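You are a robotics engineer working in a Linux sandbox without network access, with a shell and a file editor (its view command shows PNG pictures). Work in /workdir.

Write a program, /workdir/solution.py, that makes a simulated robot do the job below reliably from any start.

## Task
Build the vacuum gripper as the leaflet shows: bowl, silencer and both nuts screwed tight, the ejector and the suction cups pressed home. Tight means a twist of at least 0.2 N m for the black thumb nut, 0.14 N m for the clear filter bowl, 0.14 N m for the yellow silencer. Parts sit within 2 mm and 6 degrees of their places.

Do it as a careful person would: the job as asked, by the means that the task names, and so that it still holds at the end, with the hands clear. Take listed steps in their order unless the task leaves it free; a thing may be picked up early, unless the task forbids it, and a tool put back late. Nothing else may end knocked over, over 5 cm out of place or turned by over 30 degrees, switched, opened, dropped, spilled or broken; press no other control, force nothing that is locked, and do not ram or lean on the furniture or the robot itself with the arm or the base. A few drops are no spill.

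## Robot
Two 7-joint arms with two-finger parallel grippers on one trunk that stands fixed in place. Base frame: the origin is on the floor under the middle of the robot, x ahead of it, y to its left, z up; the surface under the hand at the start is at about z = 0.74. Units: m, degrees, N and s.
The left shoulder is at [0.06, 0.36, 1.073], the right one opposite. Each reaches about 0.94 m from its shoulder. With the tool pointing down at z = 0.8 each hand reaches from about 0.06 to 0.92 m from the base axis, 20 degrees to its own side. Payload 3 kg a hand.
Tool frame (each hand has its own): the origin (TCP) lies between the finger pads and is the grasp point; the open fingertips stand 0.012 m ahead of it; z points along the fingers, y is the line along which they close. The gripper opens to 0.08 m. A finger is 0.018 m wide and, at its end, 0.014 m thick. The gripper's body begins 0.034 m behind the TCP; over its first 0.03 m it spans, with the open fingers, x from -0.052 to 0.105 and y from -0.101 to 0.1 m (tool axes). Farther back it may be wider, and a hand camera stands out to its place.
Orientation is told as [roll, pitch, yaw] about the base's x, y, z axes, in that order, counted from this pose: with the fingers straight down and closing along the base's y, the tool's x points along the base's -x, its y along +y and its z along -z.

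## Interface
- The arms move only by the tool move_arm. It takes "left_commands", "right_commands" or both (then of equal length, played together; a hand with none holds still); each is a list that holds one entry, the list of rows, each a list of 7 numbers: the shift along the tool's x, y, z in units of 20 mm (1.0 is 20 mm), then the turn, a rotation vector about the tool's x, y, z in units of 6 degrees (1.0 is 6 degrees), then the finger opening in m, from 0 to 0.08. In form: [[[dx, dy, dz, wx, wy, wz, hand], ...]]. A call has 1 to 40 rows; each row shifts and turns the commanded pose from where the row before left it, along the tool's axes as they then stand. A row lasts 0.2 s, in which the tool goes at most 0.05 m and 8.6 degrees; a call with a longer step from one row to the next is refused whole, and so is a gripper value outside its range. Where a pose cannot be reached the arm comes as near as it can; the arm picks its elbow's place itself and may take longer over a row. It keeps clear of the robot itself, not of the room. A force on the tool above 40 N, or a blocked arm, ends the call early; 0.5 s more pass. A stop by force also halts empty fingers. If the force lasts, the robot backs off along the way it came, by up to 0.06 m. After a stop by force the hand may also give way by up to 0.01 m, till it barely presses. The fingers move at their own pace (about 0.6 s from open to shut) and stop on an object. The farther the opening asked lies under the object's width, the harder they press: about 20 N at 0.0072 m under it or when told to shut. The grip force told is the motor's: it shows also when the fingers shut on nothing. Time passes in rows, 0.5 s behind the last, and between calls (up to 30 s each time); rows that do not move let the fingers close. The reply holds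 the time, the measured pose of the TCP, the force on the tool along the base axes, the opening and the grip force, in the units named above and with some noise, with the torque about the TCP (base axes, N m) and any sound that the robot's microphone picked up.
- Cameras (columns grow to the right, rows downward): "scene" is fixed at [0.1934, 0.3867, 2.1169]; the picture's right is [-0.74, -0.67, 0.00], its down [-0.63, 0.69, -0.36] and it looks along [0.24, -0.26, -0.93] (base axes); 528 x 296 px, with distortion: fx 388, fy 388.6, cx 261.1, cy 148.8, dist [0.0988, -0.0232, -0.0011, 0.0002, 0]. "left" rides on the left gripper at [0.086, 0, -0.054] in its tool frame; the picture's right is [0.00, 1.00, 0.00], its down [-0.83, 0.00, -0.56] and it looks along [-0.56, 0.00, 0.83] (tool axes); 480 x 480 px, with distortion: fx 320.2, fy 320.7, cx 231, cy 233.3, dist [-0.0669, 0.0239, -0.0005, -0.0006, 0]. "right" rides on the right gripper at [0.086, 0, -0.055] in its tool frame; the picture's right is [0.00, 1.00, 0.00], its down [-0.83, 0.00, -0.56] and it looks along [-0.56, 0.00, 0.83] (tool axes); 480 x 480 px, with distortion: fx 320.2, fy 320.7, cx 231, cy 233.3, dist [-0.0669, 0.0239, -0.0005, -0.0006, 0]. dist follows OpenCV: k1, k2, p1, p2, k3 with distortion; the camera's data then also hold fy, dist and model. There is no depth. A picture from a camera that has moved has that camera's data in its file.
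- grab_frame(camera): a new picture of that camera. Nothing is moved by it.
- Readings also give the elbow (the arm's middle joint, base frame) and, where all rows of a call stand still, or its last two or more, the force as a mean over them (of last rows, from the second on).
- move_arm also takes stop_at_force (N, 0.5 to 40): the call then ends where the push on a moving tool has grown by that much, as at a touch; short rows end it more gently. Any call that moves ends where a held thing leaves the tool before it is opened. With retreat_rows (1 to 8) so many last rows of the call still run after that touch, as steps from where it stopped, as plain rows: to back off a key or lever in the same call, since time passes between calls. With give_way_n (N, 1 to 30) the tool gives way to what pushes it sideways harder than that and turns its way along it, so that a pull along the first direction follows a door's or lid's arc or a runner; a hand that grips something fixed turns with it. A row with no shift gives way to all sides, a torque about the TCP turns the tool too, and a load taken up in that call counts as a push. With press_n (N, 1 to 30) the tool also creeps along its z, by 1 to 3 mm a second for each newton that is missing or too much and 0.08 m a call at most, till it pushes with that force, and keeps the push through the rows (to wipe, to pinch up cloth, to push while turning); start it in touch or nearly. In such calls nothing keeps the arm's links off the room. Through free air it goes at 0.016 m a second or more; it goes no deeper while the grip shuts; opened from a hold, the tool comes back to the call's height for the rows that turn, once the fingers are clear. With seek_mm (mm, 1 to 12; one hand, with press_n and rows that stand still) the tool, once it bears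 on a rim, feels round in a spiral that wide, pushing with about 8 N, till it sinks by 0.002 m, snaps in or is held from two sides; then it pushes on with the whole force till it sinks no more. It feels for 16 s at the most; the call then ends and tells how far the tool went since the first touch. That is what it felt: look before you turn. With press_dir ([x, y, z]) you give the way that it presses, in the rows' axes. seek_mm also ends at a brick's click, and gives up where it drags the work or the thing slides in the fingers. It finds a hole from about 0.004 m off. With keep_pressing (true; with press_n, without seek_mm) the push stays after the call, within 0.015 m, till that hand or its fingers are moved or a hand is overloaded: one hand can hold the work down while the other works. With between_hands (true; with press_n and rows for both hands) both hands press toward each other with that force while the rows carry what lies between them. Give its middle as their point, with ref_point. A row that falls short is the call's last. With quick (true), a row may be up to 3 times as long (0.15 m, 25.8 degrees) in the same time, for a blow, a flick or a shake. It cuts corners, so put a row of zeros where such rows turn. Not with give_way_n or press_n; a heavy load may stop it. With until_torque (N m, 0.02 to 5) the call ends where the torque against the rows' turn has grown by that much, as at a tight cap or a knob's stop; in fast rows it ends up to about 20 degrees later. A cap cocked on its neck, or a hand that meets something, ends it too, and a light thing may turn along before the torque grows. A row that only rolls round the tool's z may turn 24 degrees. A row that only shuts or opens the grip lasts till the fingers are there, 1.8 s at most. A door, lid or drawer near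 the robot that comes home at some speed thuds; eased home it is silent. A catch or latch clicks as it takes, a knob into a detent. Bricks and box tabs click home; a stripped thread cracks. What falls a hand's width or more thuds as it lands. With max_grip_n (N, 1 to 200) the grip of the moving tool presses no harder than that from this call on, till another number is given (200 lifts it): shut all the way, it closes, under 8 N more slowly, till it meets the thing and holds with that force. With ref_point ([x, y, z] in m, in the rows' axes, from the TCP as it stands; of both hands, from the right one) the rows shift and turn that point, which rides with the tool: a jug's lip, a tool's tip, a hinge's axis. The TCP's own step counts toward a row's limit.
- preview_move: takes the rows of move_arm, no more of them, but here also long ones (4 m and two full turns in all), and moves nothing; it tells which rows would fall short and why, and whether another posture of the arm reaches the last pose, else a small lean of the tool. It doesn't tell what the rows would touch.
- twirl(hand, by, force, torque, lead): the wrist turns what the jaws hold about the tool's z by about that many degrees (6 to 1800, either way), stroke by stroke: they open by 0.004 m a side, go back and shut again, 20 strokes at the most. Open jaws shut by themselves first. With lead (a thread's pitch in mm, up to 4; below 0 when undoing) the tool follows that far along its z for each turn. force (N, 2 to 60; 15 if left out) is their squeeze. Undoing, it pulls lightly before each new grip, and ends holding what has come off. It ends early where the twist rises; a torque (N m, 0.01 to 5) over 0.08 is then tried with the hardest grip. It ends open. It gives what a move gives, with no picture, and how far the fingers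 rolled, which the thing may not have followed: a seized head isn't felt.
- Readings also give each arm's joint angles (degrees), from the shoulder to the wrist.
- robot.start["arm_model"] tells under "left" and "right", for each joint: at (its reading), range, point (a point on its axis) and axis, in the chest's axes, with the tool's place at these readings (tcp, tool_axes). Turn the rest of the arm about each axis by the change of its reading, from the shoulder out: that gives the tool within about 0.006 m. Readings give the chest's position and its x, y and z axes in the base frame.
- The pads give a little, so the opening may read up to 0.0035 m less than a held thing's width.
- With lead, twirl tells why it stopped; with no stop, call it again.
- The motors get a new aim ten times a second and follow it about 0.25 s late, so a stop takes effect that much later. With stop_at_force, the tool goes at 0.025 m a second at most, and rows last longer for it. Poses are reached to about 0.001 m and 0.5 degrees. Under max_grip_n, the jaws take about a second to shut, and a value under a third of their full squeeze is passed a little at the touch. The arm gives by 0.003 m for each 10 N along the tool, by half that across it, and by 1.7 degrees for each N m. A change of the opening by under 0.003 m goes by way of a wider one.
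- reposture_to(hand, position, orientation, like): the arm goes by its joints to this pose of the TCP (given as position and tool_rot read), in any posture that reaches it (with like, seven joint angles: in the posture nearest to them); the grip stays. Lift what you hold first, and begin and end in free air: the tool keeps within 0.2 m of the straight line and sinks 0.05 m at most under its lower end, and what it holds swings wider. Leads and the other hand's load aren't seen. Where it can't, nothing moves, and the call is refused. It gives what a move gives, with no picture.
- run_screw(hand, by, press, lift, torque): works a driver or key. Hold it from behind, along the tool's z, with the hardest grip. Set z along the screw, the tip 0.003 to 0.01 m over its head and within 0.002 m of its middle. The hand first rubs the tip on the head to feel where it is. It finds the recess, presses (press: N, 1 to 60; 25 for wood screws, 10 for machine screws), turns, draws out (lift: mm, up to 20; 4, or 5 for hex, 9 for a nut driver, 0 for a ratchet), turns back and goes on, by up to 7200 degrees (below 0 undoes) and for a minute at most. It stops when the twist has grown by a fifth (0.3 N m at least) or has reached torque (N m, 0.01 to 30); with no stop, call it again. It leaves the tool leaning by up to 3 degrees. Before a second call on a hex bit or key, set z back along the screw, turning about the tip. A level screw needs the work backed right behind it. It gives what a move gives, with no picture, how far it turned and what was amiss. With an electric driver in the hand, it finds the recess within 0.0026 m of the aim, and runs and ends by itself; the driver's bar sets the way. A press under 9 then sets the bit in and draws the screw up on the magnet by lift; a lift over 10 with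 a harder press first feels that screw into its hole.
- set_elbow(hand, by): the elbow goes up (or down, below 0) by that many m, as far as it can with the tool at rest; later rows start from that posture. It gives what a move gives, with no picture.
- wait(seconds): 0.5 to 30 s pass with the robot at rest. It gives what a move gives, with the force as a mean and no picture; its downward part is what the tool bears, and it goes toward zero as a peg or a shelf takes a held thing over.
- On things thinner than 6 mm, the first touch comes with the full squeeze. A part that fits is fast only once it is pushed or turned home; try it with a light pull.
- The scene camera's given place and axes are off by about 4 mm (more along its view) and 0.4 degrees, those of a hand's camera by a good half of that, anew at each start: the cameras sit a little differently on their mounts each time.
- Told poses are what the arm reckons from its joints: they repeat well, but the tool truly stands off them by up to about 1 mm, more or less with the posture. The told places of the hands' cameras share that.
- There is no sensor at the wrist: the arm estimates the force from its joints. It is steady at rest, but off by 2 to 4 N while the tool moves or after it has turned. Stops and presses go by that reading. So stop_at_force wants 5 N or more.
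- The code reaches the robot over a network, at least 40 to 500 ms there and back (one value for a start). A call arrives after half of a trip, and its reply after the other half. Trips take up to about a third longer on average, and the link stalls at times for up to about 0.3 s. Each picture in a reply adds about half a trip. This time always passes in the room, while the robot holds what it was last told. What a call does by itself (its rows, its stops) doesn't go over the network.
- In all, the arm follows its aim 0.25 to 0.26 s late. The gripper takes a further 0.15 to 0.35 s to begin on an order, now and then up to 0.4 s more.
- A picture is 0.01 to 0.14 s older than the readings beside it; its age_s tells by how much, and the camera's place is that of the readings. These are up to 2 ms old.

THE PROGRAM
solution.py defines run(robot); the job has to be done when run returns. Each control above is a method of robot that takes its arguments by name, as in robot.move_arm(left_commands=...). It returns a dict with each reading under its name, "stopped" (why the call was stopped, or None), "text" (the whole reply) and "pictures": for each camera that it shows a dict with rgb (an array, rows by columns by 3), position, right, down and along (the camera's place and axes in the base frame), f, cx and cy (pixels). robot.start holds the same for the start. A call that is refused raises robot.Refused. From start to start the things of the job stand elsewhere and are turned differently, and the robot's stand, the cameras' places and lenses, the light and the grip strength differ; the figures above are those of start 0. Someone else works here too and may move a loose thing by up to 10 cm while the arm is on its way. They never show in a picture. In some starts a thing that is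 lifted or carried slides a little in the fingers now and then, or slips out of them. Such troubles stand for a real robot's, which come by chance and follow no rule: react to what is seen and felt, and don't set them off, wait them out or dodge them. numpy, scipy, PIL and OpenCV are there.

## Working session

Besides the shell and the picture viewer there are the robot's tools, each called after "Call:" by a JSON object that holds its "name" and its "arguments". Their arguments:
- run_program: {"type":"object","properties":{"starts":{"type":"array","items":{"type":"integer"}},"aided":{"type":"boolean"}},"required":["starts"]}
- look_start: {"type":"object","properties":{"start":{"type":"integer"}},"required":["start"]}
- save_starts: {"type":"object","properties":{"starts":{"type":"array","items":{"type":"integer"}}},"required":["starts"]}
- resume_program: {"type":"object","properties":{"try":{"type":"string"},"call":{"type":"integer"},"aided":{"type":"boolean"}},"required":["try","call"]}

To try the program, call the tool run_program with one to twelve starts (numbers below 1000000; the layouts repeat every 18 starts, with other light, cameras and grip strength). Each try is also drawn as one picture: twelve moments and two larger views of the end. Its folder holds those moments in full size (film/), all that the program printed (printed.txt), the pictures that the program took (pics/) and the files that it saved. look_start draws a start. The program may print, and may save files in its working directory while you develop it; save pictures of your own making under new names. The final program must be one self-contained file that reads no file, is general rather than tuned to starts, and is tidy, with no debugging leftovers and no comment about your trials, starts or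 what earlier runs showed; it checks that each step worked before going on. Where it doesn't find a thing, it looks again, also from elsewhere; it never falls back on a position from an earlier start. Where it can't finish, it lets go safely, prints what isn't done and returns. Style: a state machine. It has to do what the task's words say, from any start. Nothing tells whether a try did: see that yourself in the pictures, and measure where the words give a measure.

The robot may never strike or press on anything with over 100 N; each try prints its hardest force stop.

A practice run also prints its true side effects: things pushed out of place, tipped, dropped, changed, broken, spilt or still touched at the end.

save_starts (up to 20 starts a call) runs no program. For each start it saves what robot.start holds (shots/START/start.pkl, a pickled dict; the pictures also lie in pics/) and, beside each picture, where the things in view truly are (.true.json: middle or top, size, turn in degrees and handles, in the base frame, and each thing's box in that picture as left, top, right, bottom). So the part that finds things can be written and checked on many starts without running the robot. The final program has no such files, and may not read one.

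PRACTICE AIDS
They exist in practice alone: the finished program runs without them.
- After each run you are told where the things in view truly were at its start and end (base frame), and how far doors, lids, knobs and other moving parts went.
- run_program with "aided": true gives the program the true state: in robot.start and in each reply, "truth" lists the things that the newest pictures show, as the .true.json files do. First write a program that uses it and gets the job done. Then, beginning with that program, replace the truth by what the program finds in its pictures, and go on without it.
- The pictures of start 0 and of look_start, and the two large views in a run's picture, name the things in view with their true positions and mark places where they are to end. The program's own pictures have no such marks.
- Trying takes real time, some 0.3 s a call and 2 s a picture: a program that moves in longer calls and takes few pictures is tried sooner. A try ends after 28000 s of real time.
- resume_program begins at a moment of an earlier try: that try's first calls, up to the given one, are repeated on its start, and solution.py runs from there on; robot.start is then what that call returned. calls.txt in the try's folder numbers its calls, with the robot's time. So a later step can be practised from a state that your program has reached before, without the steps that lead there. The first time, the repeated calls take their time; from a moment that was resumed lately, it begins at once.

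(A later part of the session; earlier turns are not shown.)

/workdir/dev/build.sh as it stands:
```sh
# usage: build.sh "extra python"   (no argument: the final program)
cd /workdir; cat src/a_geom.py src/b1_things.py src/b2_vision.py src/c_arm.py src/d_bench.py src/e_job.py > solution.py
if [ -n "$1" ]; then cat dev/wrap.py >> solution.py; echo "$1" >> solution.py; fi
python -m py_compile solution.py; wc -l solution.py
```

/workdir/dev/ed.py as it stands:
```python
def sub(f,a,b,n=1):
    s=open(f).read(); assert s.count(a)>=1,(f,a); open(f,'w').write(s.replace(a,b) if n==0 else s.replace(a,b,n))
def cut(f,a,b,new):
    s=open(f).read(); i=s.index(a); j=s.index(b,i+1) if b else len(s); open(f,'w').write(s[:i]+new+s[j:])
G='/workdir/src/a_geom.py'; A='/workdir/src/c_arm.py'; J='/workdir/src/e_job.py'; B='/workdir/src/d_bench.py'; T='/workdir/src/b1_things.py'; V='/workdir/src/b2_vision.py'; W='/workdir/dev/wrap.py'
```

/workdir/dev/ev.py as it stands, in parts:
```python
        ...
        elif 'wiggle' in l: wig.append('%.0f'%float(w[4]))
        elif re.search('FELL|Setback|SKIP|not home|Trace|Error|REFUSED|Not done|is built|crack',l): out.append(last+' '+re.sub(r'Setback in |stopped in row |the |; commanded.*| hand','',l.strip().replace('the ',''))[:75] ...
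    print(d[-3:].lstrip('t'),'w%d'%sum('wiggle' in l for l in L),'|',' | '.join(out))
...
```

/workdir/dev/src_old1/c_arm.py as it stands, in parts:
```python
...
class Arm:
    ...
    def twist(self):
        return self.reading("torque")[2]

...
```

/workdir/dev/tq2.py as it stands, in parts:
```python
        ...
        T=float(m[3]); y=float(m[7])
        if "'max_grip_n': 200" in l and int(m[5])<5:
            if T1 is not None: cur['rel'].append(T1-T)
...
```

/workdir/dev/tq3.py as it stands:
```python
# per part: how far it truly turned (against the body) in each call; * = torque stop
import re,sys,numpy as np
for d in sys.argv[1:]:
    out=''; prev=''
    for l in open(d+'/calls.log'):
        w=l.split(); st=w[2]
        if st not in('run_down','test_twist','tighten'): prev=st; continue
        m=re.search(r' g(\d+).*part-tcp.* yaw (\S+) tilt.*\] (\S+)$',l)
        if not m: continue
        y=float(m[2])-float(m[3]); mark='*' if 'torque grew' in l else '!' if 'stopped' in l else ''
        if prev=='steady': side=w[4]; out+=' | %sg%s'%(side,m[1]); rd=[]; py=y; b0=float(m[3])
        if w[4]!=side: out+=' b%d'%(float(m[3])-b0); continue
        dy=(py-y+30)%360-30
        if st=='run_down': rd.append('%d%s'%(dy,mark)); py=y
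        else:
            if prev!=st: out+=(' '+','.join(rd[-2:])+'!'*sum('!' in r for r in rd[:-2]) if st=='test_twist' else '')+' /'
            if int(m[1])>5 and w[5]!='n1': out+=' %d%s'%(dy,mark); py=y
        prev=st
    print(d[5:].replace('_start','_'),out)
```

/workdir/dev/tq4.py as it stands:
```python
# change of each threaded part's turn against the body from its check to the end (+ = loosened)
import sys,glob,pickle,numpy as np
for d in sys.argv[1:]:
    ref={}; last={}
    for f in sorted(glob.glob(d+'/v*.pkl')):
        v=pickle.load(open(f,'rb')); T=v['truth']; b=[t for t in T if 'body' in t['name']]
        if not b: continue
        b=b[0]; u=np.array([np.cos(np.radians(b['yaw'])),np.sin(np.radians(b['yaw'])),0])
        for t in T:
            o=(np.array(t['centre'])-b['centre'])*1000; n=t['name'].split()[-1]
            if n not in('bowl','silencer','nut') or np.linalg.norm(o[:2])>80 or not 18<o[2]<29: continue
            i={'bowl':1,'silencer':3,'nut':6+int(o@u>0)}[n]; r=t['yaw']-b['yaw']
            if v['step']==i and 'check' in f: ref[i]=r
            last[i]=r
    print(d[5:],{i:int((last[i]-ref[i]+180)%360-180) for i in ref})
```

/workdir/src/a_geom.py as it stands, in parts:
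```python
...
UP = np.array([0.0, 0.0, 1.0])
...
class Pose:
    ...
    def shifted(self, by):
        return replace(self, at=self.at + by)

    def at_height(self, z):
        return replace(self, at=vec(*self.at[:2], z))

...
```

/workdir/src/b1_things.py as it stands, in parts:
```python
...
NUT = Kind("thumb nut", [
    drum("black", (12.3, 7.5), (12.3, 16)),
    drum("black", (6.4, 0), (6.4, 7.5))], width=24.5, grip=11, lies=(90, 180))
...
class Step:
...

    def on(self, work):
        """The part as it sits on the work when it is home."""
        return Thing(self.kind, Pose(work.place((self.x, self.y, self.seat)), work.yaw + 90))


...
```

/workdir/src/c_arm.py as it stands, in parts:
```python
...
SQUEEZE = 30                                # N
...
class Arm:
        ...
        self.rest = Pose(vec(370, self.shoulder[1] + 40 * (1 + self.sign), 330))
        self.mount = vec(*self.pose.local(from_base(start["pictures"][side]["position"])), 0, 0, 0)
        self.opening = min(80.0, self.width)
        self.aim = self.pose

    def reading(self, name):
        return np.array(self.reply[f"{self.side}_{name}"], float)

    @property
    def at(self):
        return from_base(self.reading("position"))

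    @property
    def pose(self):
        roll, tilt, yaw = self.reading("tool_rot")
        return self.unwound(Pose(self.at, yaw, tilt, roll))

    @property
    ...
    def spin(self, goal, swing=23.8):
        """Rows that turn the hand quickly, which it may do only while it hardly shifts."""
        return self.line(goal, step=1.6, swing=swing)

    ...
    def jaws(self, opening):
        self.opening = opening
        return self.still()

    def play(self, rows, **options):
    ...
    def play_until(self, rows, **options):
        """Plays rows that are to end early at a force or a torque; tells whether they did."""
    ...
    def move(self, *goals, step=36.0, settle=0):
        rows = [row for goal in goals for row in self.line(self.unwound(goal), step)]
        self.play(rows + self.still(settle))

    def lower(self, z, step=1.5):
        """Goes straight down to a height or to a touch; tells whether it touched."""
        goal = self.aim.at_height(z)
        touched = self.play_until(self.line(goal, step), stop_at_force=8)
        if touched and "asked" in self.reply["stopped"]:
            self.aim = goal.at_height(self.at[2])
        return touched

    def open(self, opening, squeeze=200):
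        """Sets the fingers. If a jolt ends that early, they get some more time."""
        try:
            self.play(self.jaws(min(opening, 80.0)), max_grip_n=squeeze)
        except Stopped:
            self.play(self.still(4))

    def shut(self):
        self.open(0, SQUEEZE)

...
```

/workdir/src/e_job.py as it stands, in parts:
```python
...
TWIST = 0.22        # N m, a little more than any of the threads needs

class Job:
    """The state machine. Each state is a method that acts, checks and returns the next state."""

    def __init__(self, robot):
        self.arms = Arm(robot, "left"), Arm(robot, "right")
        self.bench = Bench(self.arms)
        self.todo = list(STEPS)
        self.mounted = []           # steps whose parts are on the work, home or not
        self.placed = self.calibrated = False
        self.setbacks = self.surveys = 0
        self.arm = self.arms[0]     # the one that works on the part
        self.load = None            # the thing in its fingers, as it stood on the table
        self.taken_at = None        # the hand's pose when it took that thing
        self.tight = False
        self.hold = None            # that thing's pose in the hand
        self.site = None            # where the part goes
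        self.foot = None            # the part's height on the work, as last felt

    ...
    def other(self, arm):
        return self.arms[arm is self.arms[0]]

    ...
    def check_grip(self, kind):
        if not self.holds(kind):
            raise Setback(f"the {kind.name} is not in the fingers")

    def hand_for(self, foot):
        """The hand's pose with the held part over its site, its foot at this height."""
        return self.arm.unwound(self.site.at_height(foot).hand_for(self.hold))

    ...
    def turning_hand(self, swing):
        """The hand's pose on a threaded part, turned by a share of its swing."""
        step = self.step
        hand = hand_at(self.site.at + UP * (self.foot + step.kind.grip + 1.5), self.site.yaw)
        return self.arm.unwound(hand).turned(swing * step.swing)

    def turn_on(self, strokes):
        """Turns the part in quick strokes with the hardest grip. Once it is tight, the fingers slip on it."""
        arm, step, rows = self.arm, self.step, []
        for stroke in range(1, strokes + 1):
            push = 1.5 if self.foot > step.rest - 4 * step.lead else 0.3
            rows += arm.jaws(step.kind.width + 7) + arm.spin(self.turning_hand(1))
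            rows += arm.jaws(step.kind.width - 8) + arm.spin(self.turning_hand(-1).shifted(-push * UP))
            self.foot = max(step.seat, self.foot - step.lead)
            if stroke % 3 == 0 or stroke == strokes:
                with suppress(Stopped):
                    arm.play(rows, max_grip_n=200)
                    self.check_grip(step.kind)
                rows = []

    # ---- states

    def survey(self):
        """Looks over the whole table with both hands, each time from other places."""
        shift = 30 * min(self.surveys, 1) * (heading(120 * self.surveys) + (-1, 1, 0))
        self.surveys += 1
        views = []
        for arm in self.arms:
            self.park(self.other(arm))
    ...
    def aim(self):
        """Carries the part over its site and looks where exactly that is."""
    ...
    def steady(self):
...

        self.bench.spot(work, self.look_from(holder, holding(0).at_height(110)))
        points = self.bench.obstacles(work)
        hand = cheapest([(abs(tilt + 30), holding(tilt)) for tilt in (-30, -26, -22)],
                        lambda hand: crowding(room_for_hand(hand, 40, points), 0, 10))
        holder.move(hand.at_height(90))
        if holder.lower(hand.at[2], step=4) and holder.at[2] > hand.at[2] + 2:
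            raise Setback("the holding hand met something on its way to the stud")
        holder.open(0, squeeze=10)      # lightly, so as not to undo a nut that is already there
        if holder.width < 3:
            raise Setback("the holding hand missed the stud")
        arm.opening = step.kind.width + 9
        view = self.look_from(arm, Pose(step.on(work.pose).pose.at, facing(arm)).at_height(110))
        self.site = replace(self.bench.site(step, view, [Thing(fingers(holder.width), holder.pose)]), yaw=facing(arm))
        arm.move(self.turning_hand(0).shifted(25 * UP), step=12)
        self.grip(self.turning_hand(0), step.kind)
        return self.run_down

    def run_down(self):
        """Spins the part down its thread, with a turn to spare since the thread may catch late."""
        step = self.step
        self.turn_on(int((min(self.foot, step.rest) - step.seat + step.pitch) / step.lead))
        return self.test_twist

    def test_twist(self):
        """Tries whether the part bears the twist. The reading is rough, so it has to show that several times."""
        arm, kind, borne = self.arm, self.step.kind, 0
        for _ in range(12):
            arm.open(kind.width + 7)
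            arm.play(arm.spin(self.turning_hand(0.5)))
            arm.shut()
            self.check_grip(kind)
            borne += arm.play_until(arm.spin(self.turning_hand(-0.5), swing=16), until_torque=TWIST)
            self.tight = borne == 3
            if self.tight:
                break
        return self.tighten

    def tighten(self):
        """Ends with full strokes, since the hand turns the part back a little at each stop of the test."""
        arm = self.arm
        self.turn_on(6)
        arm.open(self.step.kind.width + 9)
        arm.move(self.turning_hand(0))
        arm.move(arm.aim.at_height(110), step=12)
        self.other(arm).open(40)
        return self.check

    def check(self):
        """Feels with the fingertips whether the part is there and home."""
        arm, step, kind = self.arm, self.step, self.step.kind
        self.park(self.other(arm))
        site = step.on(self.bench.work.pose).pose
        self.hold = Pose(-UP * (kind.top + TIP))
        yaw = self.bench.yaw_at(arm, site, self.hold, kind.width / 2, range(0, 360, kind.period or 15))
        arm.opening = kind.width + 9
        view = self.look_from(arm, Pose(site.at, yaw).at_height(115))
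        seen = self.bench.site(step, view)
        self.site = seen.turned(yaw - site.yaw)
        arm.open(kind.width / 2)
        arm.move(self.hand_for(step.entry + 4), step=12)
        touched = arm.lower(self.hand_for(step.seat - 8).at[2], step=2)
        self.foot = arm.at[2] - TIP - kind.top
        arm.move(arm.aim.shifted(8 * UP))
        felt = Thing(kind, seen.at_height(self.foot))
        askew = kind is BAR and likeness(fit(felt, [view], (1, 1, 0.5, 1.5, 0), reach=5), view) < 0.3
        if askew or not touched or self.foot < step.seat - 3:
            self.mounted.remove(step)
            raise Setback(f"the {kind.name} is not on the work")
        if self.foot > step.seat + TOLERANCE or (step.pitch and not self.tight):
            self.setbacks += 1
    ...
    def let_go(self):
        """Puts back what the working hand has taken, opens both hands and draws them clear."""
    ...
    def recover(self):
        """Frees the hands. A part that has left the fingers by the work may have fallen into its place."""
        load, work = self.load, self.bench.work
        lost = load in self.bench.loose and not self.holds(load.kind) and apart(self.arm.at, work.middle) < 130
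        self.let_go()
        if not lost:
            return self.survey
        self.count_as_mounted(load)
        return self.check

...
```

Call:
{"name": "run_program", "arguments": {"starts": [83,86,90,93,114,115], "aided": true}}

```text
start 83: the program ran to its end; ended at 1181 s after 516 calls; force stops 0; side effects: none; picture: runs/037_start83/film.png
truly, at the start (base frame, m): silver gripper body middle [0.599, 0.109, 0.766], turned -82.0 degrees; red cross bar middle [0.533, 0.301, 0.753], turned -52.0 degrees; red cross bar middle [0.414, 0.147, 0.753], turned 45.0 degrees; black thumb nut middle [0.671, 0.359, 0.748], turned -37.0 degrees; black thumb nut middle [0.701, 0.508, 0.748], turned -77.0 degrees; blue suction cup middle [0.358, -0.144, 0.752], turned 88.0 degrees; blue suction cup middle [0.51, -0.249, 0.752], turned -138.0 degrees; blue suction cup middle [0.698, -0.077, 0.752], turned -81.0 degrees; blue suction cup middle [0.452, -0.056, 0.752], turned 109.0 degrees; red ejector cartridge middle [0.739, -0.064, 0.764], turned -179.0 degrees; clear filter bowl middle [0.648, -0.146, 0.758], turned -59.0 degrees; yellow silencer middle [0.499, -0.132, 0.763], turned 100.0 degrees; black cartridge stand middle [0.555, -0.06, 0.749], turned -90.0 degrees; leaflet middle [0.908, 0.142, 0.873], turned -88.0 degrees
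truly, at the end (base frame, m): silver gripper body middle [0.541, 0.056, 0.766], turned -89.0 degrees; red cross bar middle [0.542, -0.019, 0.783], turned -90.0 degrees; red cross bar middle [0.54, 0.133, 0.783], turned -89.0 degrees; white filter element middle [0.541, 0.08, 0.776], turned 37.0 degrees; black thumb nut middle [0.54, 0.132, 0.788], turned -114.0 degrees; black thumb nut middle [0.542, -0.02, 0.788], turned -142.0 degrees; blue suction cup middle [0.598, 0.133, 0.799], turned -167.0 degrees; blue suction cup middle [0.484, -0.02, 0.799], turned -121.0 degrees; blue suction cup middle [0.6, -0.019, 0.799], turned -65.0 degrees; blue suction cup middle [0.482, 0.132, 0.799], turned 109.0 degrees; clear filter bowl middle [0.541, 0.08, 0.788], turned -30.0 degrees; yellow silencer middle [0.541, 0.032, 0.793], turned 116.0 degrees

start 86: the program ran to its end; ended at 1209 s after 513 calls; force stops 0; side effects: none; picture: runs/037_start86/film.png
truly, at the start (base frame, m): silver gripper body middle [0.623, 0.136, 0.766], turned -80.0 degrees; red cross bar middle [0.543, 0.298, 0.753], turned -85.0 degrees; red cross bar middle [0.395, 0.18, 0.753], turned 99.0 degrees; white filter element middle [0.746, 0.143, 0.764], turned -66.0 degrees; black thumb nut middle [0.706, 0.306, 0.748], turned 154.0 degrees; black thumb nut middle [0.664, 0.377, 0.748], turned 115.0 degrees; blue suction cup middle [0.462, -0.183, 0.752], turned -31.0 degrees; blue suction cup middle [0.428, 0.12, 0.752], turned 43.0 degrees; blue suction cup middle [0.564, -0.176, 0.752], turned -14.0 degrees; blue suction cup middle [0.819, -0.091, 0.752], turned -160.0 degrees; red ejector cartridge middle [0.525, 0.104, 0.764], turned -53.0 degrees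; clear filter bowl middle [0.759, -0.031, 0.758], turned 125.0 degrees; yellow silencer middle [0.737, 0.226, 0.763], turned -99.0 degrees; black cartridge stand middle [0.555, -0.06, 0.749], turned -90.0 degrees
truly, at the end (base frame, m): silver gripper body middle [0.429, -0.036, 0.766], turned -94.0 degrees; red cross bar middle [0.424, -0.112, 0.783], turned 87.0 degrees; red cross bar middle [0.434, 0.04, 0.783], turned 87.0 degrees; white filter element middle [0.431, -0.012, 0.776], turned -116.0 degrees; black thumb nut middle [0.424, -0.112, 0.788], turned 18.0 degrees; black thumb nut middle [0.434, 0.04, 0.788], turned 30.0 degrees; blue suction cup middle [0.376, 0.043, 0.799], turned -109.0 degrees; blue suction cup middle [0.492, 0.036, 0.799], turned 10.0 degrees; blue suction cup middle [0.366, -0.109, 0.799], turned -33.0 degrees; blue suction cup middle [0.482, -0.115, 0.799], turned -88.0 degrees; clear filter bowl middle [0.431, -0.012, 0.788], turned 152.0 degrees; yellow silencer middle [0.428, -0.06, 0.793], turned -147.0 degrees

start 90: the program ran to its end; ended at 1254 s after 536 calls; force stops 0; side effects: none; picture: runs/037_start90/film.png
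truly, at the start (base frame, m): silver gripper body middle [0.589, 0.185, 0.766], turned -89.0 degrees; red cross bar middle [0.542, 0.331, 0.753], turned 78.0 degrees; red cross bar middle [0.679, 0.443, 0.753], turned -176.0 degrees; white filter element middle [0.485, 0.147, 0.764], turned 67.0 degrees; black thumb nut middle [0.606, 0.461, 0.748], turned 112.0 degrees; black thumb nut middle [0.354, 0.236, 0.748], turned -39.0 degrees; blue suction cup middle [0.508, -0.289, 0.752], turned 179.0 degrees; blue suction cup middle [0.696, 0.26, 0.752], turned -85.0 degrees; blue suction cup middle [0.747, -0.082, 0.752], turned 41.0 degrees; blue suction cup middle [0.557, -0.127, 0.752], turned -106.0 degrees; red ejector cartridge middle [0.463, -0.108, 0.764], turned 88.0 degrees; clear filter bowl middle [0.503, -0.104, 0.758], turned -110.0 degrees; yellow silencer middle [0.69, -0.124, 0.763], turned -147.0 degrees; black cartridge stand middle [0.555, -0.01, 0.749], turned -90.0 degrees; leaflet middle [0.881, 0.168, 0.873], turned -92.0 degrees
truly, at the end (base frame, m): silver gripper body middle [0.429, -0.01, 0.766], turned -89.0 degrees; red cross bar middle [0.428, 0.066, 0.783], turned -89.0 degrees; red cross bar middle [0.431, -0.087, 0.783], turned 91.0 degrees; white filter element middle [0.429, 0.013, 0.776], turned 58.0 degrees; black thumb nut middle [0.43, -0.086, 0.788], turned -59.0 degrees; black thumb nut middle [0.429, 0.066, 0.788], turned -105.0 degrees; blue suction cup middle [0.486, 0.067, 0.799], turned -59.0 degrees; blue suction cup middle [0.373, -0.087, 0.799], turned -25.0 degrees; blue suction cup middle [0.489, -0.086, 0.799], turned 87.0 degrees; blue suction cup middle [0.37, 0.065, 0.799], turned 165.0 degrees; clear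 filter bowl middle [0.429, 0.014, 0.788], turned -50.0 degrees; yellow silencer middle [0.429, -0.034, 0.793], turned -116.0 degrees

start 93: the program ran to its end; ended at 1210 s after 501 calls; force stops 2, the hardest at 40 N; side effects: none; picture: runs/037_start93/film.png
truly, at the start (base frame, m): silver gripper body middle [0.573, 0.159, 0.766], turned -97.0 degrees; red cross bar middle [0.706, 0.228, 0.753], turned -146.0 degrees; red cross bar middle [0.591, 0.394, 0.753], turned -142.0 degrees; white filter element middle [0.476, -0.023, 0.764], turned -41.0 degrees; black thumb nut middle [0.349, 0.302, 0.748], turned 142.0 degrees; black thumb nut middle [0.608, 0.034, 0.748], turned -89.0 degrees; blue suction cup middle [0.433, 0.239, 0.752], turned 12.0 degrees; blue suction cup middle [0.648, -0.053, 0.752], turned 82.0 degrees; blue suction cup middle [0.49, 0.027, 0.752], turned 99.0 degrees; blue suction cup middle [0.514, -0.195, 0.752], turned 47.0 degrees; red ejector cartridge middle [0.579, -0.307, 0.764], turned -128.0 degrees; clear filter bowl middle [0.357, -0.116, 0.758], turned -19.0 degrees; yellow silencer middle [0.721, 0.113, 0.763], turned 172.0 degrees; black cartridge stand middle [0.555, -0.06, 0.749], turned -90.0 degrees
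truly, at the end (base frame, m): silver gripper body middle [0.365, 0.011, 0.766], turned -93.0 degrees; red cross bar middle [0.361, -0.065, 0.783], turned -93.0 degrees; red cross bar middle [0.369, 0.087, 0.783], turned 88.0 degrees; white filter element middle [0.366, 0.035, 0.776], turned -33.0 degrees; black thumb nut middle [0.369, 0.087, 0.788], turned 67.0 degrees; black thumb nut middle [0.361, -0.065, 0.788], turned 163.0 degrees; blue suction cup middle [0.427, 0.085, 0.799], turned -37.0 degrees; blue suction cup middle [0.419, -0.067, 0.799], turned 155.0 degrees; blue suction cup middle [0.311, 0.09, 0.799], turned 96.0 degrees; blue suction cup middle [0.303, -0.062, 0.799], turned 59.0 degrees; clear filter bowl middle [0.366, 0.035, 0.788], turned -22.0 degrees; yellow silencer middle [0.364, -0.013, 0.793], turned 140.0 degrees

start 114: the program ran to its end; ended at 1196 s after 505 calls; force stops 0; side effects: none; picture: runs/037_start114/film.png
truly, at the start (base frame, m): silver gripper body middle [0.608, 0.141, 0.766], turned 91.0 degrees; red cross bar middle [0.549, 0.342, 0.753], turned -74.0 degrees; red cross bar middle [0.697, 0.379, 0.753], turned 33.0 degrees; white filter element middle [0.514, -0.194, 0.764], turned -9.0 degrees; black thumb nut middle [0.48, 0.446, 0.748], turned 178.0 degrees; black thumb nut middle [0.69, 0.144, 0.748], turned -26.0 degrees; blue suction cup middle [0.61, -0.238, 0.752], turned -162.0 degrees; blue suction cup middle [0.699, -0.004, 0.752], turned -120.0 degrees; blue suction cup middle [0.466, 0.103, 0.752], turned 162.0 degrees; blue suction cup middle [0.437, -0.007, 0.752], turned -157.0 degrees; red ejector cartridge middle [0.734, 0.252, 0.764], turned 115.0 degrees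; clear filter bowl middle [0.651, -0.138, 0.758], turned -150.0 degrees; yellow silencer middle [0.687, -0.268, 0.763], turned 119.0 degrees; leaflet middle [0.884, 0.033, 0.873], turned -85.0 degrees; black cartridge stand middle [0.555, -0.06, 0.749], turned -90.0 degrees
truly, at the end (base frame, m): silver gripper body middle [0.326, 0.034, 0.766], turned 88.0 degrees; red cross bar middle [0.329, 0.11, 0.783], turned -92.0 degrees; red cross bar middle [0.325, -0.042, 0.783], turned 88.0 degrees; white filter element middle [0.326, 0.01, 0.776], turned 44.0 degrees; black thumb nut middle [0.324, -0.042, 0.788], turned 22.0 degrees; black thumb nut middle [0.328, 0.11, 0.788], turned -100.0 degrees; blue suction cup middle [0.387, 0.109, 0.799], turned -28.0 degrees; blue suction cup middle [0.271, 0.112, 0.799], turned 179.0 degrees; blue suction cup middle [0.267, -0.04, 0.799], turned -155.0 degrees; blue suction cup middle [0.382, -0.044, 0.799], turned 142.0 degrees; clear filter bowl middle [0.325, 0.01, 0.788], turned -123.0 degrees; yellow silencer middle [0.327, 0.058, 0.793], turned 160.0 degrees

start 115: the program ran to its end; ended at 1275 s after 561 calls; force stops 0; side effects: none; picture: runs/037_start115/film.png
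truly, at the start (base frame, m): silver gripper body middle [0.635, 0.188, 0.766], turned -98.0 degrees; red cross bar middle [0.449, 0.382, 0.753], turned -101.0 degrees; red cross bar middle [0.745, 0.448, 0.753], turned 39.0 degrees; white filter element middle [0.535, 0.302, 0.764], turned 48.0 degrees; black thumb nut middle [0.618, 0.399, 0.748], turned 54.0 degrees; black thumb nut middle [0.552, 0.444, 0.748], turned -167.0 degrees; blue suction cup middle [0.525, 0.162, 0.752], turned -47.0 degrees; blue suction cup middle [0.813, 0.155, 0.752], turned -160.0 degrees; blue suction cup middle [0.799, -0.031, 0.752], turned 91.0 degrees; blue suction cup middle [0.628, -0.069, 0.752], turned -92.0 degrees; red ejector cartridge middle [0.716, 0.323, 0.764], turned 28.0 degrees; clear filter bowl middle [0.502, 0.258, 0.758], turned -44.0 degrees; yellow silencer middle [0.789, 0.213, 0.763], turned 73.0 degrees; black cartridge stand middle [0.605, -0.01, 0.749], turned -90.0 degrees
truly, at the end (base frame, m): silver gripper body middle [0.463, 0.017, 0.766], turned -93.0 degrees; red cross bar middle [0.466, 0.093, 0.783], turned 87.0 degrees; red cross bar middle [0.458, -0.059, 0.783], turned -93.0 degrees; white filter element middle [0.464, 0.041, 0.776], turned 5.0 degrees; black thumb nut middle [0.459, -0.059, 0.788], turned 12.0 degrees; black thumb nut middle [0.467, 0.093, 0.788], turned 108.0 degrees; blue suction cup middle [0.408, 0.096, 0.799], turned -50.0 degrees; blue suction cup middle [0.401, -0.056, 0.799], turned -149.0 degrees; blue suction cup middle [0.516, -0.062, 0.799], turned 148.0 degrees; blue suction cup middle [0.524, 0.09, 0.799], turned -123.0 degrees; clear filter bowl middle [0.464, 0.041, 0.788], turned -77.0 degrees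; yellow silencer middle [0.461, -0.007, 0.793], turned 27.0 degrees
```

```bash
cd /workdir; python dev/ev.py runs/037*; python dev/tq3.py runs/037*; python dev/tq4.py runs/037*; cat > dev/elbow.py <<'E'
import re,sys
for d in sys.argv[1:]:
    R=[];L=[]
    for l in open(d+'/calls.log'):
        w=l.split(); m=re.search(r'j(\[.*?\])e\[(.*?)\]',l)
        (R if w[4]=='r' else L).append((abs(int(m[2].split()[1])),w[0],w[2],m[1]))
    print(d[5:],'R',max(R),'L',max(L),[l.strip() for l in open(d+'/printed.txt') if l.startswith('wall')])
E
python dev/elbow.py runs/037*
```

```text
114 w5 | 494 r The vacuum gripper is built.
    slides 253 w20 [ 0 -1 -2]^4
115 w7 | 478 cup wig 57,56,54 | 550 r The vacuum gripper is built.
83 w6 | 87 bowl wig 38,38,38 | 505 r The vacuum gripper is built.
86 w3 | 502 r The vacuum gripper is built.
90 w6 | 118 bowl tighten: filter bowl is not in fingers | 525 r The vacuum gripper is built.
    slides 257 w20 [-1  1 -2]^4
93 w5 | 490 r The vacuum gripper is built.
037_114  | rg26 247,0 / 0* -15* 4* / 11 0 b0 | lg26 228,0 / -6* 2* 2* / 2 0 b-1 | rg26 -5,73 / -2* -2* 0* / 7 4 b0 | lg26 -2,54 / 1* -1* -1* / 7 0 b-1
037_115  | lg20 227,0 / 1 -3* -8* 10* / 0 0 b-1 | rg24 234,0 / -15* 11* 4* / 0 0 b0 | lg20 0,48 / 1 2* 0 0 0 1 0 0* 1 0 0 0* / 2 0 b-1 | rg19 -3,62 / 0 1 1* 0* -1* / 5 3 b0
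037_83  | lg30 229,1 / -11* 4* -4* / 10 b1 | rg30 229,0 / -9* -4* 1* / 12 0 b0 | lg30 -6,41 / 0* 0* 2* / 5 3 b-1 | rg24 -4,69 / 0* 0* 0* / 6 3 b1
037_86  | lg19 233,-1 / -9* 5* 4* / 0 1 b-1 | rg22 235,0 / -14* 14 -1* 0* / 1 0 b-1 | lg23 -1,49 / 1* 0* -1* / 1 2 b-1 | rg23 -4,59 / 3* 1 1* 1 0* / 5 3 b0
037_90  | lg38 228,0 / -11* 2* -3* / | rg38 227,0 / -6* -1* 7* / 0 0 b-2 | lg38 -3,67 / 0* 1* -1* / 4 2 b0 | rg31 -6,73 / -1* 0* 1* / 6 3 b0
037_93  | lg21 230,0 / -9* 5* -7* / 11 0 b1 | rg17 230,0 / 0* -1* 1* / 0 0 b-2 | lg21 -2,36 / 0* 0* 0* / 5 2 b-1 | rg21 -4,71 / 0* -1* 0* / 4 3! b0
037_start114 {1: 0, 3: 1, 6: 0, 7: 0}
037_start115 {1: 1, 3: 0, 6: 0, 7: 0}
037_start83 {1: -1, 3: 0, 6: 0, 7: 0}
037_start86 {1: 0, 3: 1, 6: 1, 7: 1}
037_start90 {1: -1, 3: 0, 6: 1, 7: 0}
037_start93 {1: 0, 3: 0, 6: 2, 7: 1}
037_start114 R (433, '213', 'check', '[-117   24  151  165  -19   37  -39]') L (403, '274', 'fetch', '[-12  23   0 148  -1   8 -40]') ['wall [   0. -545.    0.]']
037_start115 R (376, '362', 'tighten', '[-19  36  51 143  29  -2 -93]') L (424, '190', 'steady', '[-35  33  59 146   8   8 -85]') ['wall [   0. -495.    0.]']
037_start83 R (371, '1', 'survey', '[  2 -44  -2 158  -1  66   1]') L (434, '339', 'fetch', '[-15  46   2  99  -3  34 -40]') ['wall [   0. -545.    0.]']
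037_start86 R (411, '125', 'tighten', '[ -30   35   57  149   41   -1 -112]') L (397, '11', 'survey', '[-11  23   0  92  -1  69  -9]') ['wall [   0. -545.    0.]']
037_start90 R (403, '123', 'recover', '[-95  14 121 150 -20  39 -48]') L (464, '134', 'survey', '[-51  21  39 100 -16  68  -6]') ['wall [   0. -495.    0.]']
037_start93 R (387, '1', 'survey', '[  6 -44  -6 158  -4  66   3]') L (439, '213', 'check', '[-120   23  144  163  -22   38  -46]') ['wall [   0. -545.    0.]']
```

```bash
cd /workdir; f(){ awk -v a=$2 -v b=$3 '$1>=a && $1<=b' runs/$1/calls.log | sed -E "s/ j\[.*e\[[^]]*\]//; s/'max_grip_n'/mg/; s/'until_torque'/ut/; s/; the comm[^|]*//; s/stopped in //; s/ by the amount asked//; s/  +/ /g" | cut -c1-230; }; f 037_start90 103 124; n=$(grep -n "tighten.*stopped" runs/037_start93/calls.log | cut -d: -f2 | cut -d' ' -f1); grep "stopped" runs/037_start93/calls.log | grep -v "asked" | cut -c1-40; f 037_start93 $((n-26)) $((n+4))
```

```text
103 222.1 run_down move l n30 {mg: 200} at[428.4 43.8 64.6] rot[-0.1, 0.1, -136.5] F[-1.1, -1.3, -0.9] Tz-0.21 w25.4 g39 | part-tcp[ 0.6 0.2 -14.6] foot 32 yaw 103 tilt 0 body[429. 20.] -89
104 232.0 run_down move l n30 {mg: 200} at[428.4 44.3 63.2] rot[-0.1, 0.1, -136.6] F[-1.4, 0.5, 0.4] Tz-0.13 w25.4 g38 | part-tcp[ -0.4 -0.3 -14.2] foot 31 yaw 179 tilt 0 body[429. 20.] -89
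105 242.1 run_down move l n30 {mg: 200} at[430.9 44.5 62.3] rot[0.1, 0.0, -135.5] F[5.5, -4.0, 0.0] Tz0.4 w25.4 g39 | part-tcp[ 1.1 0.5 -14.3] foot 30 yaw -52 tilt 0 body[431. 21.] -92
106 250.1 run_down move l n20 {mg: 200} at[430.6 44.7 62.5] rot[0.0, -0.1, -135.6] F[3.7, -2.6, 1.1] Tz0.35 w25.4 g38 | part-tcp[ -2.6 -2.7 -14.5] foot 30 yaw -50 tilt 0 body[428. 18.] -90
107 252.3 test_twist move l n1 {mg: 200} at[431. 44.8 62.3] rot[-0.1, -0.1, -135.3] F[1.5, -0.5, 0.0] Tz-0.13 w33.5 g0 | part-tcp[ -2. -3.8 -14.3] foot 30 yaw -49 tilt 0 body[430. 17.] -89
108 253.6 test_twist move l n3 at[428.7 44.4 61.9] rot[-0.2, 0.0, -65.4] F[-0.4, 0.7, -1.1] Tz-0.11 w33.5 g0 | part-tcp[ 0.3 -3.4 -13.9] foot 30 yaw -49 tilt 0 body[430. 17.] -89
109 254.8 test_twist move l n1 {mg: 30} at[428.2 44.1 61.7] rot[0.0, 0.0, -65.8] F[0.7, -1.0, -0.8] Tz-0.01 w25.7 g26 | part-tcp[ 1.8 -3.1 -13.7] foot 30 yaw -49 tilt 0 body[430. 17.] -89
110 255.8 test_twist move l n3 {ut: 0.22} at[428.7 44.9 61.7] rot[-0.1, 0.0, -68.1] F[-3.9, -0.5, 2.4] Tz-0.15 w25.7 g26 row 2 (left hand): the torque grew| part-tcp[ 1.3 -3.9 -13.7] foot 30 yaw -39 tilt 0 body[430. 17.] -90
111 257.3 test_twist move l n1 {mg: 200} at[428.9 44.7 61.8] rot[0.0, 0.0, -67.9] F[-1.5, -1.2, 1.3] Tz0.05 w32.8 g0 | part-tcp[ 1.1 -3.7 -13.8] foot 30 yaw -39 tilt 0 body[430. 17.] -90
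112 258.4 test_twist move l n2 at[430.8 43.8 63.1] rot[-0.1, 0.0, -65.6] F[-3.3, 0.9, -0.8] Tz0.04 w32.8 g0 | part-tcp[ -0.8 -2.8 -15.1] foot 30 yaw -39 tilt 0 body[430. 17.] -90
113 259.9 test_twist move l n1 {mg: 30} at[430.4 43.3 63.1] rot[0.0, 0.0, -65.1] F[-2.5, 0.2, -2.0] Tz0.02 w25.7 g27 | part-tcp[ 0.6 -2.3 -15.1] foot 30 yaw -39 tilt 0 body[431. 17.] -91
114 261.1 test_twist move l n3 {ut: 0.22} at[430.8 43.9 63.2] rot[-0.1, 0.1, -86.5] F[0.6, -0.4, 2.0] Tz0.0 w25.7 g27 row 3 (left hand): the torque grew| part-tcp[ 0.2 -2.9 -15.2] foot 30 yaw -42 tilt 0 body[431. 17.] -91
115 262.7 test_twist move l n1 {mg: 200} at[430.8 43.9 63.2] rot[-0.1, 0.2, -86.5] F[1.0, -0.4, 0.9] Tz0.07 w32.8 g0 | part-tcp[ 0.2 -2.9 -15.2] foot 30 yaw -42 tilt 0 body[430. 17.] -91
116 263.7 test_twist move l n1 at[430.4 43.4 63.4] rot[0.2, 0.0, -65.3] F[2.4, -0.9, 3.9] Tz-0.12 w32.8 g0 | part-tcp[ 0.6 -2.4 -15.4] foot 30 yaw -42 tilt 0 body[430. 17.] -91
117 265.2 test_twist move l n1 {mg: 30} at[430.2 43.7 63.7] rot[0.1, 0.0, -65.5] F[1.1, -1.1, 4.0] Tz-0.13 w25.7 g27 | part-tcp[ 0.8 -2.7 -15.7] foot 30 yaw -42 tilt 0 body[431. 17.] -91
118 266.2 test_twist move l n3 {ut: 0.22} at[430. 44. 63.7] rot[0.0, 0.1, -70.9] F[-1.4, 1.8, -1.6] Tz-0.15 w25.4 g25 row 2 (left hand): the torque grew| part-tcp[ 1. -3. -15.7] foot 30 yaw -39 tilt 0 body[430. 17.] -91
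119 274.4 tighten move l n28 {mg: 200} at[431.6 45.4 63.6] rot[0.0, -0.3, -45.2] F[0.0, -1.2, -3.5] Tz0.06 w18.3 g0 row 24 (right hand): the held thing left the tool| part-tcp[ 1.4 -32.4 -15.6] foot 30 yaw -50 tilt 0 body[433. -11
120 284.1 tighten move l n28 {mg: 200} at[429.4 44.1 63.1] rot[0.1, 0.2, -136.9] F[0.6, 2.4, -1.1] Tz-0.02 w18.3 g0 | part-tcp[ 1.6 -35.1 -15.1] foot 30 yaw -49 tilt 0 body[431. -15.] -89
121 285.1 recover move l n1 {mg: 200} at[429.2 43.8 63.2] rot[0.0, 0.1, -136.4] F[0.5, 2.1, -1.0] Tz0.0 w28.5 g0 | part-tcp[ 1.8 -34.8 -15.2] foot 30 yaw -49 tilt 0 body[431. -15.] -89
122 286.4 recover move r n1 {mg: 200} at[429.4 -60.7 50.2] rot[0.2, -29.5, 90.9] F[0.0, 0.2, 0.4] Tz0.07 w16.0 g0 | part-tcp[ 1.6 69.7 -2.2] foot 30 yaw -49 tilt 0 body[431. -15.] -89
123 288.6 recover move r n6 at[ 431.6 -161.7 191.5] rot[0.2, 0.5, 90.9] F[1.3, -0.8, -0.2] Tz-0.15 w16.0 g0 | part-tcp[ -0.6 170.7 -143.5] foot 30 yaw -49 tilt 0 body[431. -15.] -89
124 292.9 recover repo r n0 {'hand': 'right', 'position': [0.37, -0.35997599999999996, 1.07], 'orientation': [0, 0, 0], 'like': [np.float64(0.0), -45, 0, 155, 0, 70, np.float64(0.0)]} at[ 369.8 -360.3 329.6] rot[0.1, -0.1, 0.1] F[
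374 996.8 tighten move r n36 {'max_grip_
412 1064.8 check move l n11 {'stop_at_fo
348 871.5 steady move r n17 at[362.2 -67.5 109.5] rot[0.1, 0.1, 87.3] F[-0.8, 0.3, 0.1] Tz-0.02 w33.6 g0 | part-tcp[ 0.8 0.5 -55.5] foot 46 yaw -152 tilt 0 body[367. 9.] -93
350 873.1 steady move r n2 at[363. -66.5 86.8] rot[0.1, 0.1, 87.3] F[-2.2, 0.1, 0.3] Tz0.0 w33.6 g0 | part-tcp[ 0. -0.5 -32.8] foot 46 yaw -152 tilt 0 body[367. 9.] -93
351 874.8 steady move r n5 {'stop_at_force': 8} at[363.4 -66.7 67.3] rot[0.1, 0.1, 87.2] F[0.3, -0.1, 0.2] Tz0.03 w33.6 g0 | part-tcp[ -0.4 -0.3 -13.3] foot 46 yaw -152 tilt 0 body[367. 9.] -93
352 876.2 steady move r n3 {'stop_at_force': 8} at[363. -67. 61.8] rot[0.1, 0.1, 87.3] F[1.0, 0.2, 0.5] Tz-0.01 w33.6 g0 | part-tcp[ 0. 0. -7.8] foot 46 yaw -152 tilt 0 body[367. 9.] -93
353 877.5 steady move r n1 {mg: 30} at[363.2 -67. 62. ] rot[0.1, 0.1, 87.3] F[0.4, -0.5, 1.5] Tz-0.01 w24.4 g21 | part-tcp[-0.2 0. -8. ] foot 46 yaw -152 tilt 0 body[367. 9.] -93
354 888.7 run_down move r n34 {mg: 200} at[363.6 -67. 61. ] rot[0.0, 0.1, 28.1] F[1.3, 0.8, -0.5] Tz-0.21 w24.1 g21 | part-tcp[-0.6 0. -8. ] foot 45 yaw -145 tilt 0 body[367. 9.] -93
355 901.4 run_down move r n36 {mg: 200} at[363.2 -67.4 59.9] rot[0.0, 0.0, 28.2] F[2.3, 0.9, -1.8] Tz-0.36 w24.1 g21 | part-tcp[ 0.8 0.4 -7.9] foot 44 yaw -140 tilt 0 body[367. 9.] -93
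356 913.3 run_down move r n36 {mg: 200} at[363.4 -67.1 60.1] rot[0.0, 0.3, 28.5] F[1.1, 1.1, 0.8] Tz-0.23 w23.8 g21 | part-tcp[-0.4 0.1 -9.1] foot 43 yaw -134 tilt 0 body[367. 9.] -93
357 924.3 run_down move r n36 {mg: 200} at[363.5 -67.1 58.7] rot[0.1, 0.0, 28.0] F[3.7, 2.8, -1.5] Tz-0.29 w24.1 g20 | part-tcp[-0.5 0.1 -8.7] foot 42 yaw -129 tilt 0 body[367. 9.] -93
358 936.0 run_down move r n36 {mg: 200} at[363.2 -67. 57.4] rot[-0.1, -0.1, 28.1] F[1.9, 0.8, -2.1] Tz-0.32 w24.4 g21 | part-tcp[-0.2 0. -8.4] foot 41 yaw -125 tilt 0 body[367. 9.] -93
359 947.9 run_down move r n36 {mg: 200} at[363.5 -67. 56.5] rot[0.0, 0.0, 28.0] F[2.9, 1.2, -1.8] Tz-0.36 w24.4 g17 | part-tcp[-0.5 0. -8.5] foot 40 yaw -121 tilt 0 body[366. 9.] -93
360 958.8 run_down move r n36 {mg: 200} at[362.6 -66.8 56. ] rot[0.0, -0.1, 28.7] F[0.8, 1.2, -0.8] Tz-0.07 w24.1 g21 | part-tcp[ 0.4 -0.2 -8. ] foot 40 yaw 168 tilt 0 body[367. 9.] -93
361 960.2 test_twist move r n1 {mg: 200} at[362.7 -66.8 56.1] rot[0.0, -0.2, 28.2] F[1.9, 0.7, -1.0] Tz-0.38 w31.0 g0 | part-tcp[ 0.3 -0.2 -8.1] foot 40 yaw 168 tilt 0 body[367. 9.] -93
362 961.7 test_twist move r n4 at[362.9 -67.1 56.6] rot[0.1, 0.3, 117.2] F[-0.3, 0.5, -0.2] Tz-0.05 w31.0 g0 | part-tcp[ 0.1 1.1 -8.6] foot 40 yaw 168 tilt 0 body[367. 10.] -93
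363 963.1 test_twist move r n1 {mg: 30} at[362.6 -66.8 56.2] rot[0.1, 0.3, 116.8] F[0.6, 0.6, 0.4] Tz-0.02 w24.1 g21 | part-tcp[ 0.4 0.8 -8.2] foot 40 yaw 168 tilt 0 body[366. 10.] -93
364 964.1 test_twist move r n4 {ut: 0.22} at[362.7 -66.9 56.3] rot[0.0, 0.2, 111.2] F[0.5, 0.4, -0.6] Tz0.0 w24.4 g21 row 2 (right hand): the torque grew| part-tcp[ 0.3 -0.1 -8.3] foot 40 yaw 168 tilt 0 body[366. 9.] -93
365 965.9 test_twist move r n1 {mg: 200} at[362.6 -66.9 56.3] rot[0.0, 0.2, 111.1] F[0.0, -0.3, -1.5] Tz0.04 w31.3 g0 | part-tcp[ 0.4 0.9 -8.3] foot 40 yaw 168 tilt 0 body[366. 9.] -93
366 966.9 test_twist move r n1 at[363.1 -66.3 56.1] rot[0.0, 0.2, 116.9] F[-0.1, -0.2, -0.4] Tz-0.07 w31.3 g0 | part-tcp[-0.1 0.3 -8.1] foot 40 yaw 168 tilt 0 body[366. 10.] -93
367 968.2 test_twist move r n1 {mg: 30} at[362.9 -66.3 56.1] rot[0.0, 0.2, 116.8] F[-0.9, -0.4, 1.2] Tz0.1 w24.1 g21 | part-tcp[ 0.1 0.3 -8.1] foot 40 yaw 168 tilt 0 body[367. 10.] -93
368 969.3 test_twist move r n4 {ut: 0.22} at[362.8 -66.4 56.1] rot[0.0, 0.2, 114.7] F[1.2, 0.8, 0.0] Tz0.04 w24.4 g21 row 2 (right hand): the torque grew| part-tcp[ 0.2 0.4 -8.1] foot 40 yaw 169 tilt 0 body[367. 10.] -93
369 970.6 test_twist move r n1 {mg: 200} at[362.8 -66.4 56.1] rot[0.1, 0.2, 114.7] F[0.1, -0.2, -0.8] Tz0.0 w31.3 g0 | part-tcp[ 0.2 0.4 -8.1] foot 40 yaw 168 tilt 0 body[367. 10.] -93
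370 971.6 test_twist move r n1 at[362.8 -66.4 56.2] rot[0.0, 0.2, 116.6] F[-0.8, -0.2, -0.4] Tz-0.04 w31.3 g0 | part-tcp[ 0.2 0.4 -8.2] foot 40 yaw 168 tilt 0 body[367. 10.] -93
371 972.9 test_twist move r n1 {mg: 30} at[362.8 -66.3 56.1] rot[0.0, 0.2, 116.5] F[-1.4, -0.5, 1.4] Tz-0.05 w24.1 g21 | part-tcp[ 0.2 0.3 -8.1] foot 40 yaw 168 tilt 0 body[367. 10.] -93
372 974.0 test_twist move r n4 {ut: 0.22} at[363.1 -66.8 56.3] rot[0.1, 0.2, 113.5] F[1.4, 0.4, 0.5] Tz0.07 w24.4 g21 row 2 (right hand): the torque grew| part-tcp[-0.1 0.8 -8.3] foot 40 yaw 169 tilt 0 body[367. 10.] -93
373 985.1 tighten move r n33 {mg: 200} at[362.9 -65.7 56.2] rot[0.1, -0.1, 28.6] F[1.0, 0.8, -2.2] Tz-0.12 w23.8 g21 | part-tcp[-0.9 -0.3 -8.2] foot 40 yaw 165 tilt 0 body[367. 10.] -93
374 996.8 tighten move r n36 {mg: 200} at[362.1 -66.9 56.2] rot[0.0, -0.3, 99.2] F[1.5, 0.0, 0.4] Tz0.14 w24.4 g21 row 35 (right hand): the force on the tool passed its limit at 40 N (the readings are from after the stop)| part-tc
375 998.9 tighten move r n1 {mg: 200} at[362.3 -66.8 56.2] rot[-0.1, -0.3, 99.2] F[1.8, 0.0, -0.1] Tz0.05 w33.3 g0 | part-tcp[-0.3 1.8 -8.2] foot 40 yaw 162 tilt 0 body[367. 11.] -93
376 1000.0 tighten move r n2 at[363.9 -66.8 56.8] rot[-0.1, 0.0, 87.2] F[2.4, 0.9, 0.2] Tz0.0 w33.3 g0 | part-tcp[-1.9 1.8 -8.8] foot 40 yaw 162 tilt 0 body[367. 11.] -93
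377 1001.8 tighten move r n5 at[363.5 -66.7 109.3] rot[-0.1, 0.0, 87.3] F[1.8, 0.9, -0.4] Tz-0.07 w33.3 g0 | part-tcp[ -1.5 1.7 -61.3] foot 40 yaw 162 tilt 0 body[367. 11.] -93
378 1003.5 tighten move l n1 {mg: 200} at[371.4 89.3 56.3] rot[-0.1, -30.1, -92.8] F[-1.9, 0.0, 0.9] Tz0.08 w40.3 g0 | part-tcp[-0.4 -2.3 -8.3] foot 40 yaw 66 tilt 0 body[367. 11.] -93
```

```bash
cd /workdir; cat > dev/f.sh <<'E'
awk -v a=$2 -v b=$3 '$1>=a && $1<=b' runs/$1/calls.log | sed -E "s/ j\[.*e\[[^]]*\]//; s/'max_grip_n'/mg/; s/'until_torque'/ut/; s/'stop_at_force'/sf/; s/; the comm[^|]*//; s/stopped in //; s/ by the amount asked//; s/ Tz[^ ]*//; s/  +/ /g" | cut -c1-${4:-230}
E
sh dev/f.sh 037_start93 409 414 300; python - <<'E'
exec(open('dev/ed.py').read())
cut(J,'    def run_down(','    def check(self)','''    def run_down(self):
        """Spins the part down with quick, light strokes, and by one turn more since its thread may catch late."""
        arm, step, rows = self.arm, self.step, []
        lead = step.pitch * 2 * step.swing / 360
        count = int((min(self.foot, step.rest) - step.seat + step.pitch) / lead)
        for stroke in range(1, count + 1):
            rows += arm.jaws(step.kind.width + 7) + arm.spin(self.turning_hand(1))
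            rows += arm.jaws(step.kind.width - 5.5)
            rows += arm.spin(self.turning_hand(-1).shifted(-UP * (1.5 if stroke <= 3 else 0.3)))
            self.foot = max(step.seat, self.foot - lead)
            if stroke % 3 == 0 or stroke == count:
                with suppress(Stopped):
                    arm.play(rows, max_grip_n=200)
                    self.check_grip(step.kind)
                rows = []
        return self.test_twist

    def test_twist(self):
        """Tries whether the part bears the twist. The reading is rough, so it has to show that several times."""
        self.tight = comes_true(lambda: self.stroke(0.5, until_torque=TWIST), times=3, tries=15)
        return self.tighten

    def tighten(self):
        """Each stop turns the part back a little, so the last strokes go through, with the fingers slipping."""
        arm = self.arm
        self.tight &= comes_true(lambda: not self.stroke(1), times=4 if self.step.kind is NUT else 2, tries=8)
        arm.open(self.step.kind.width + 9)
        arm.move(self.turning_hand(0))
        arm.move(arm.aim.at_height(110), step=12)
        self.other(arm).open(40)
        return self.check

''')
cut(J,'    def turn_on(','    # ---- states','''    def stroke(self, swing, **stop):
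        """Grips the part anew and turns it through a share of its swing; tells whether that ended early."""
        arm, kind = self.arm, self.step.kind
        arm.open(kind.width + 7)
        arm.play(arm.spin(self.turning_hand(swing)))
        arm.shut()
        self.check_grip(kind)
        return arm.play_until(arm.spin(self.turning_hand(-swing), swing=16), **stop)

''')
sub(J,'''

class Job:''','''

def comes_true(trial, times, tries):
    """Repeats a trial till it has come out true so many times; tells whether it did."""
    for _ in range(tries):
        times -= trial()
        if not times:
            return True
    return False


class Job:''')
sub(J,"        holder.open(0, squeeze=10)      # lightly, so as not to undo a nut that is already there\n","        holder.shut(10 if step.kind is NUT else SQUEEZE)    # a hard grip could undo the other nut\n")
sub(A,'''    def shut(self):
        self.open(0, SQUEEZE)''','''    def shut(self, squeeze=SQUEEZE):
        self.open(0, squeeze)''')
cut(T,'    @property\n    def lead','    def on(self','')
sub(J,'''        self.let_go()
        if not lost:''','''        self.tight = False
        self.let_go()
        if not lost:''')
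E
sh dev/build.sh "x=1"
```

```text
410 1061.2 check move l n1 {mg: 200} at[312.5 90.2 115.5] rot[0.0, 0.2, -78.5] F[-0.4, -0.1, -1.3] w13.6 g0 | part-tcp[ 0.5 -0.2 -56.5] foot 47 yaw 96 tilt 0 body[366. 11.] -93
411 1062.4 check move l n2 at[312.1 89.9 97. ] rot[0.0, 0.3, -78.5] F[0.1, 1.5, -0.8] w13.6 g0 | part-tcp[ 0.9 0.1 -38. ] foot 47 yaw 96 tilt 0 body[366. 11.] -93
412 1064.8 check move l n11 {sf: 8} at[311.9 89.9 83.5] rot[0.0, 0.2, -78.5] F[-0.8, -1.5, -0.3] w13.6 g0 row 8 (left hand): the force on the tool passed its limit at 40 N (the readings are from after the stop)| part-tcp[ 1.1 0.1 -24.5] foot 47 yaw 96 tilt 0 body[366. 11.] -93
413 1065.8 check move l n1 at[312. 89.9 91.8] rot[0.0, 0.2, -78.5] F[-0.8, -1.6, -1.6] w13.6 g0 | part-tcp[ 1. 0.1 -32.8] foot 47 yaw 96 tilt 0 body[366. 11.] -93
414 1067.1 fetch move l n3 at[311.1 88.7 190.3] rot[0.0, 0.1, -78.5] F[-1.0, -0.6, -0.1] w13.6 g0 | part-tcp[ 1.9 1.3 -131.3] foot 47 yaw 96 tilt 0 body[366. 11.] -93
1665 solution.py
```

```bash
cd /workdir; python - <<'E'
exec(open('dev/ed.py').read())
sub(J,"        touched = arm.lower(self.hand_for(step.seat - 8).at[2], step=2)\n","        home = self.hand_for(step.seat).at[2]\n        touched = arm.lower(home + 3, step=2) or arm.lower(home - 8, step=1)\n")
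E
sh dev/build.sh "x=1"
```

```text
1666 solution.py
```

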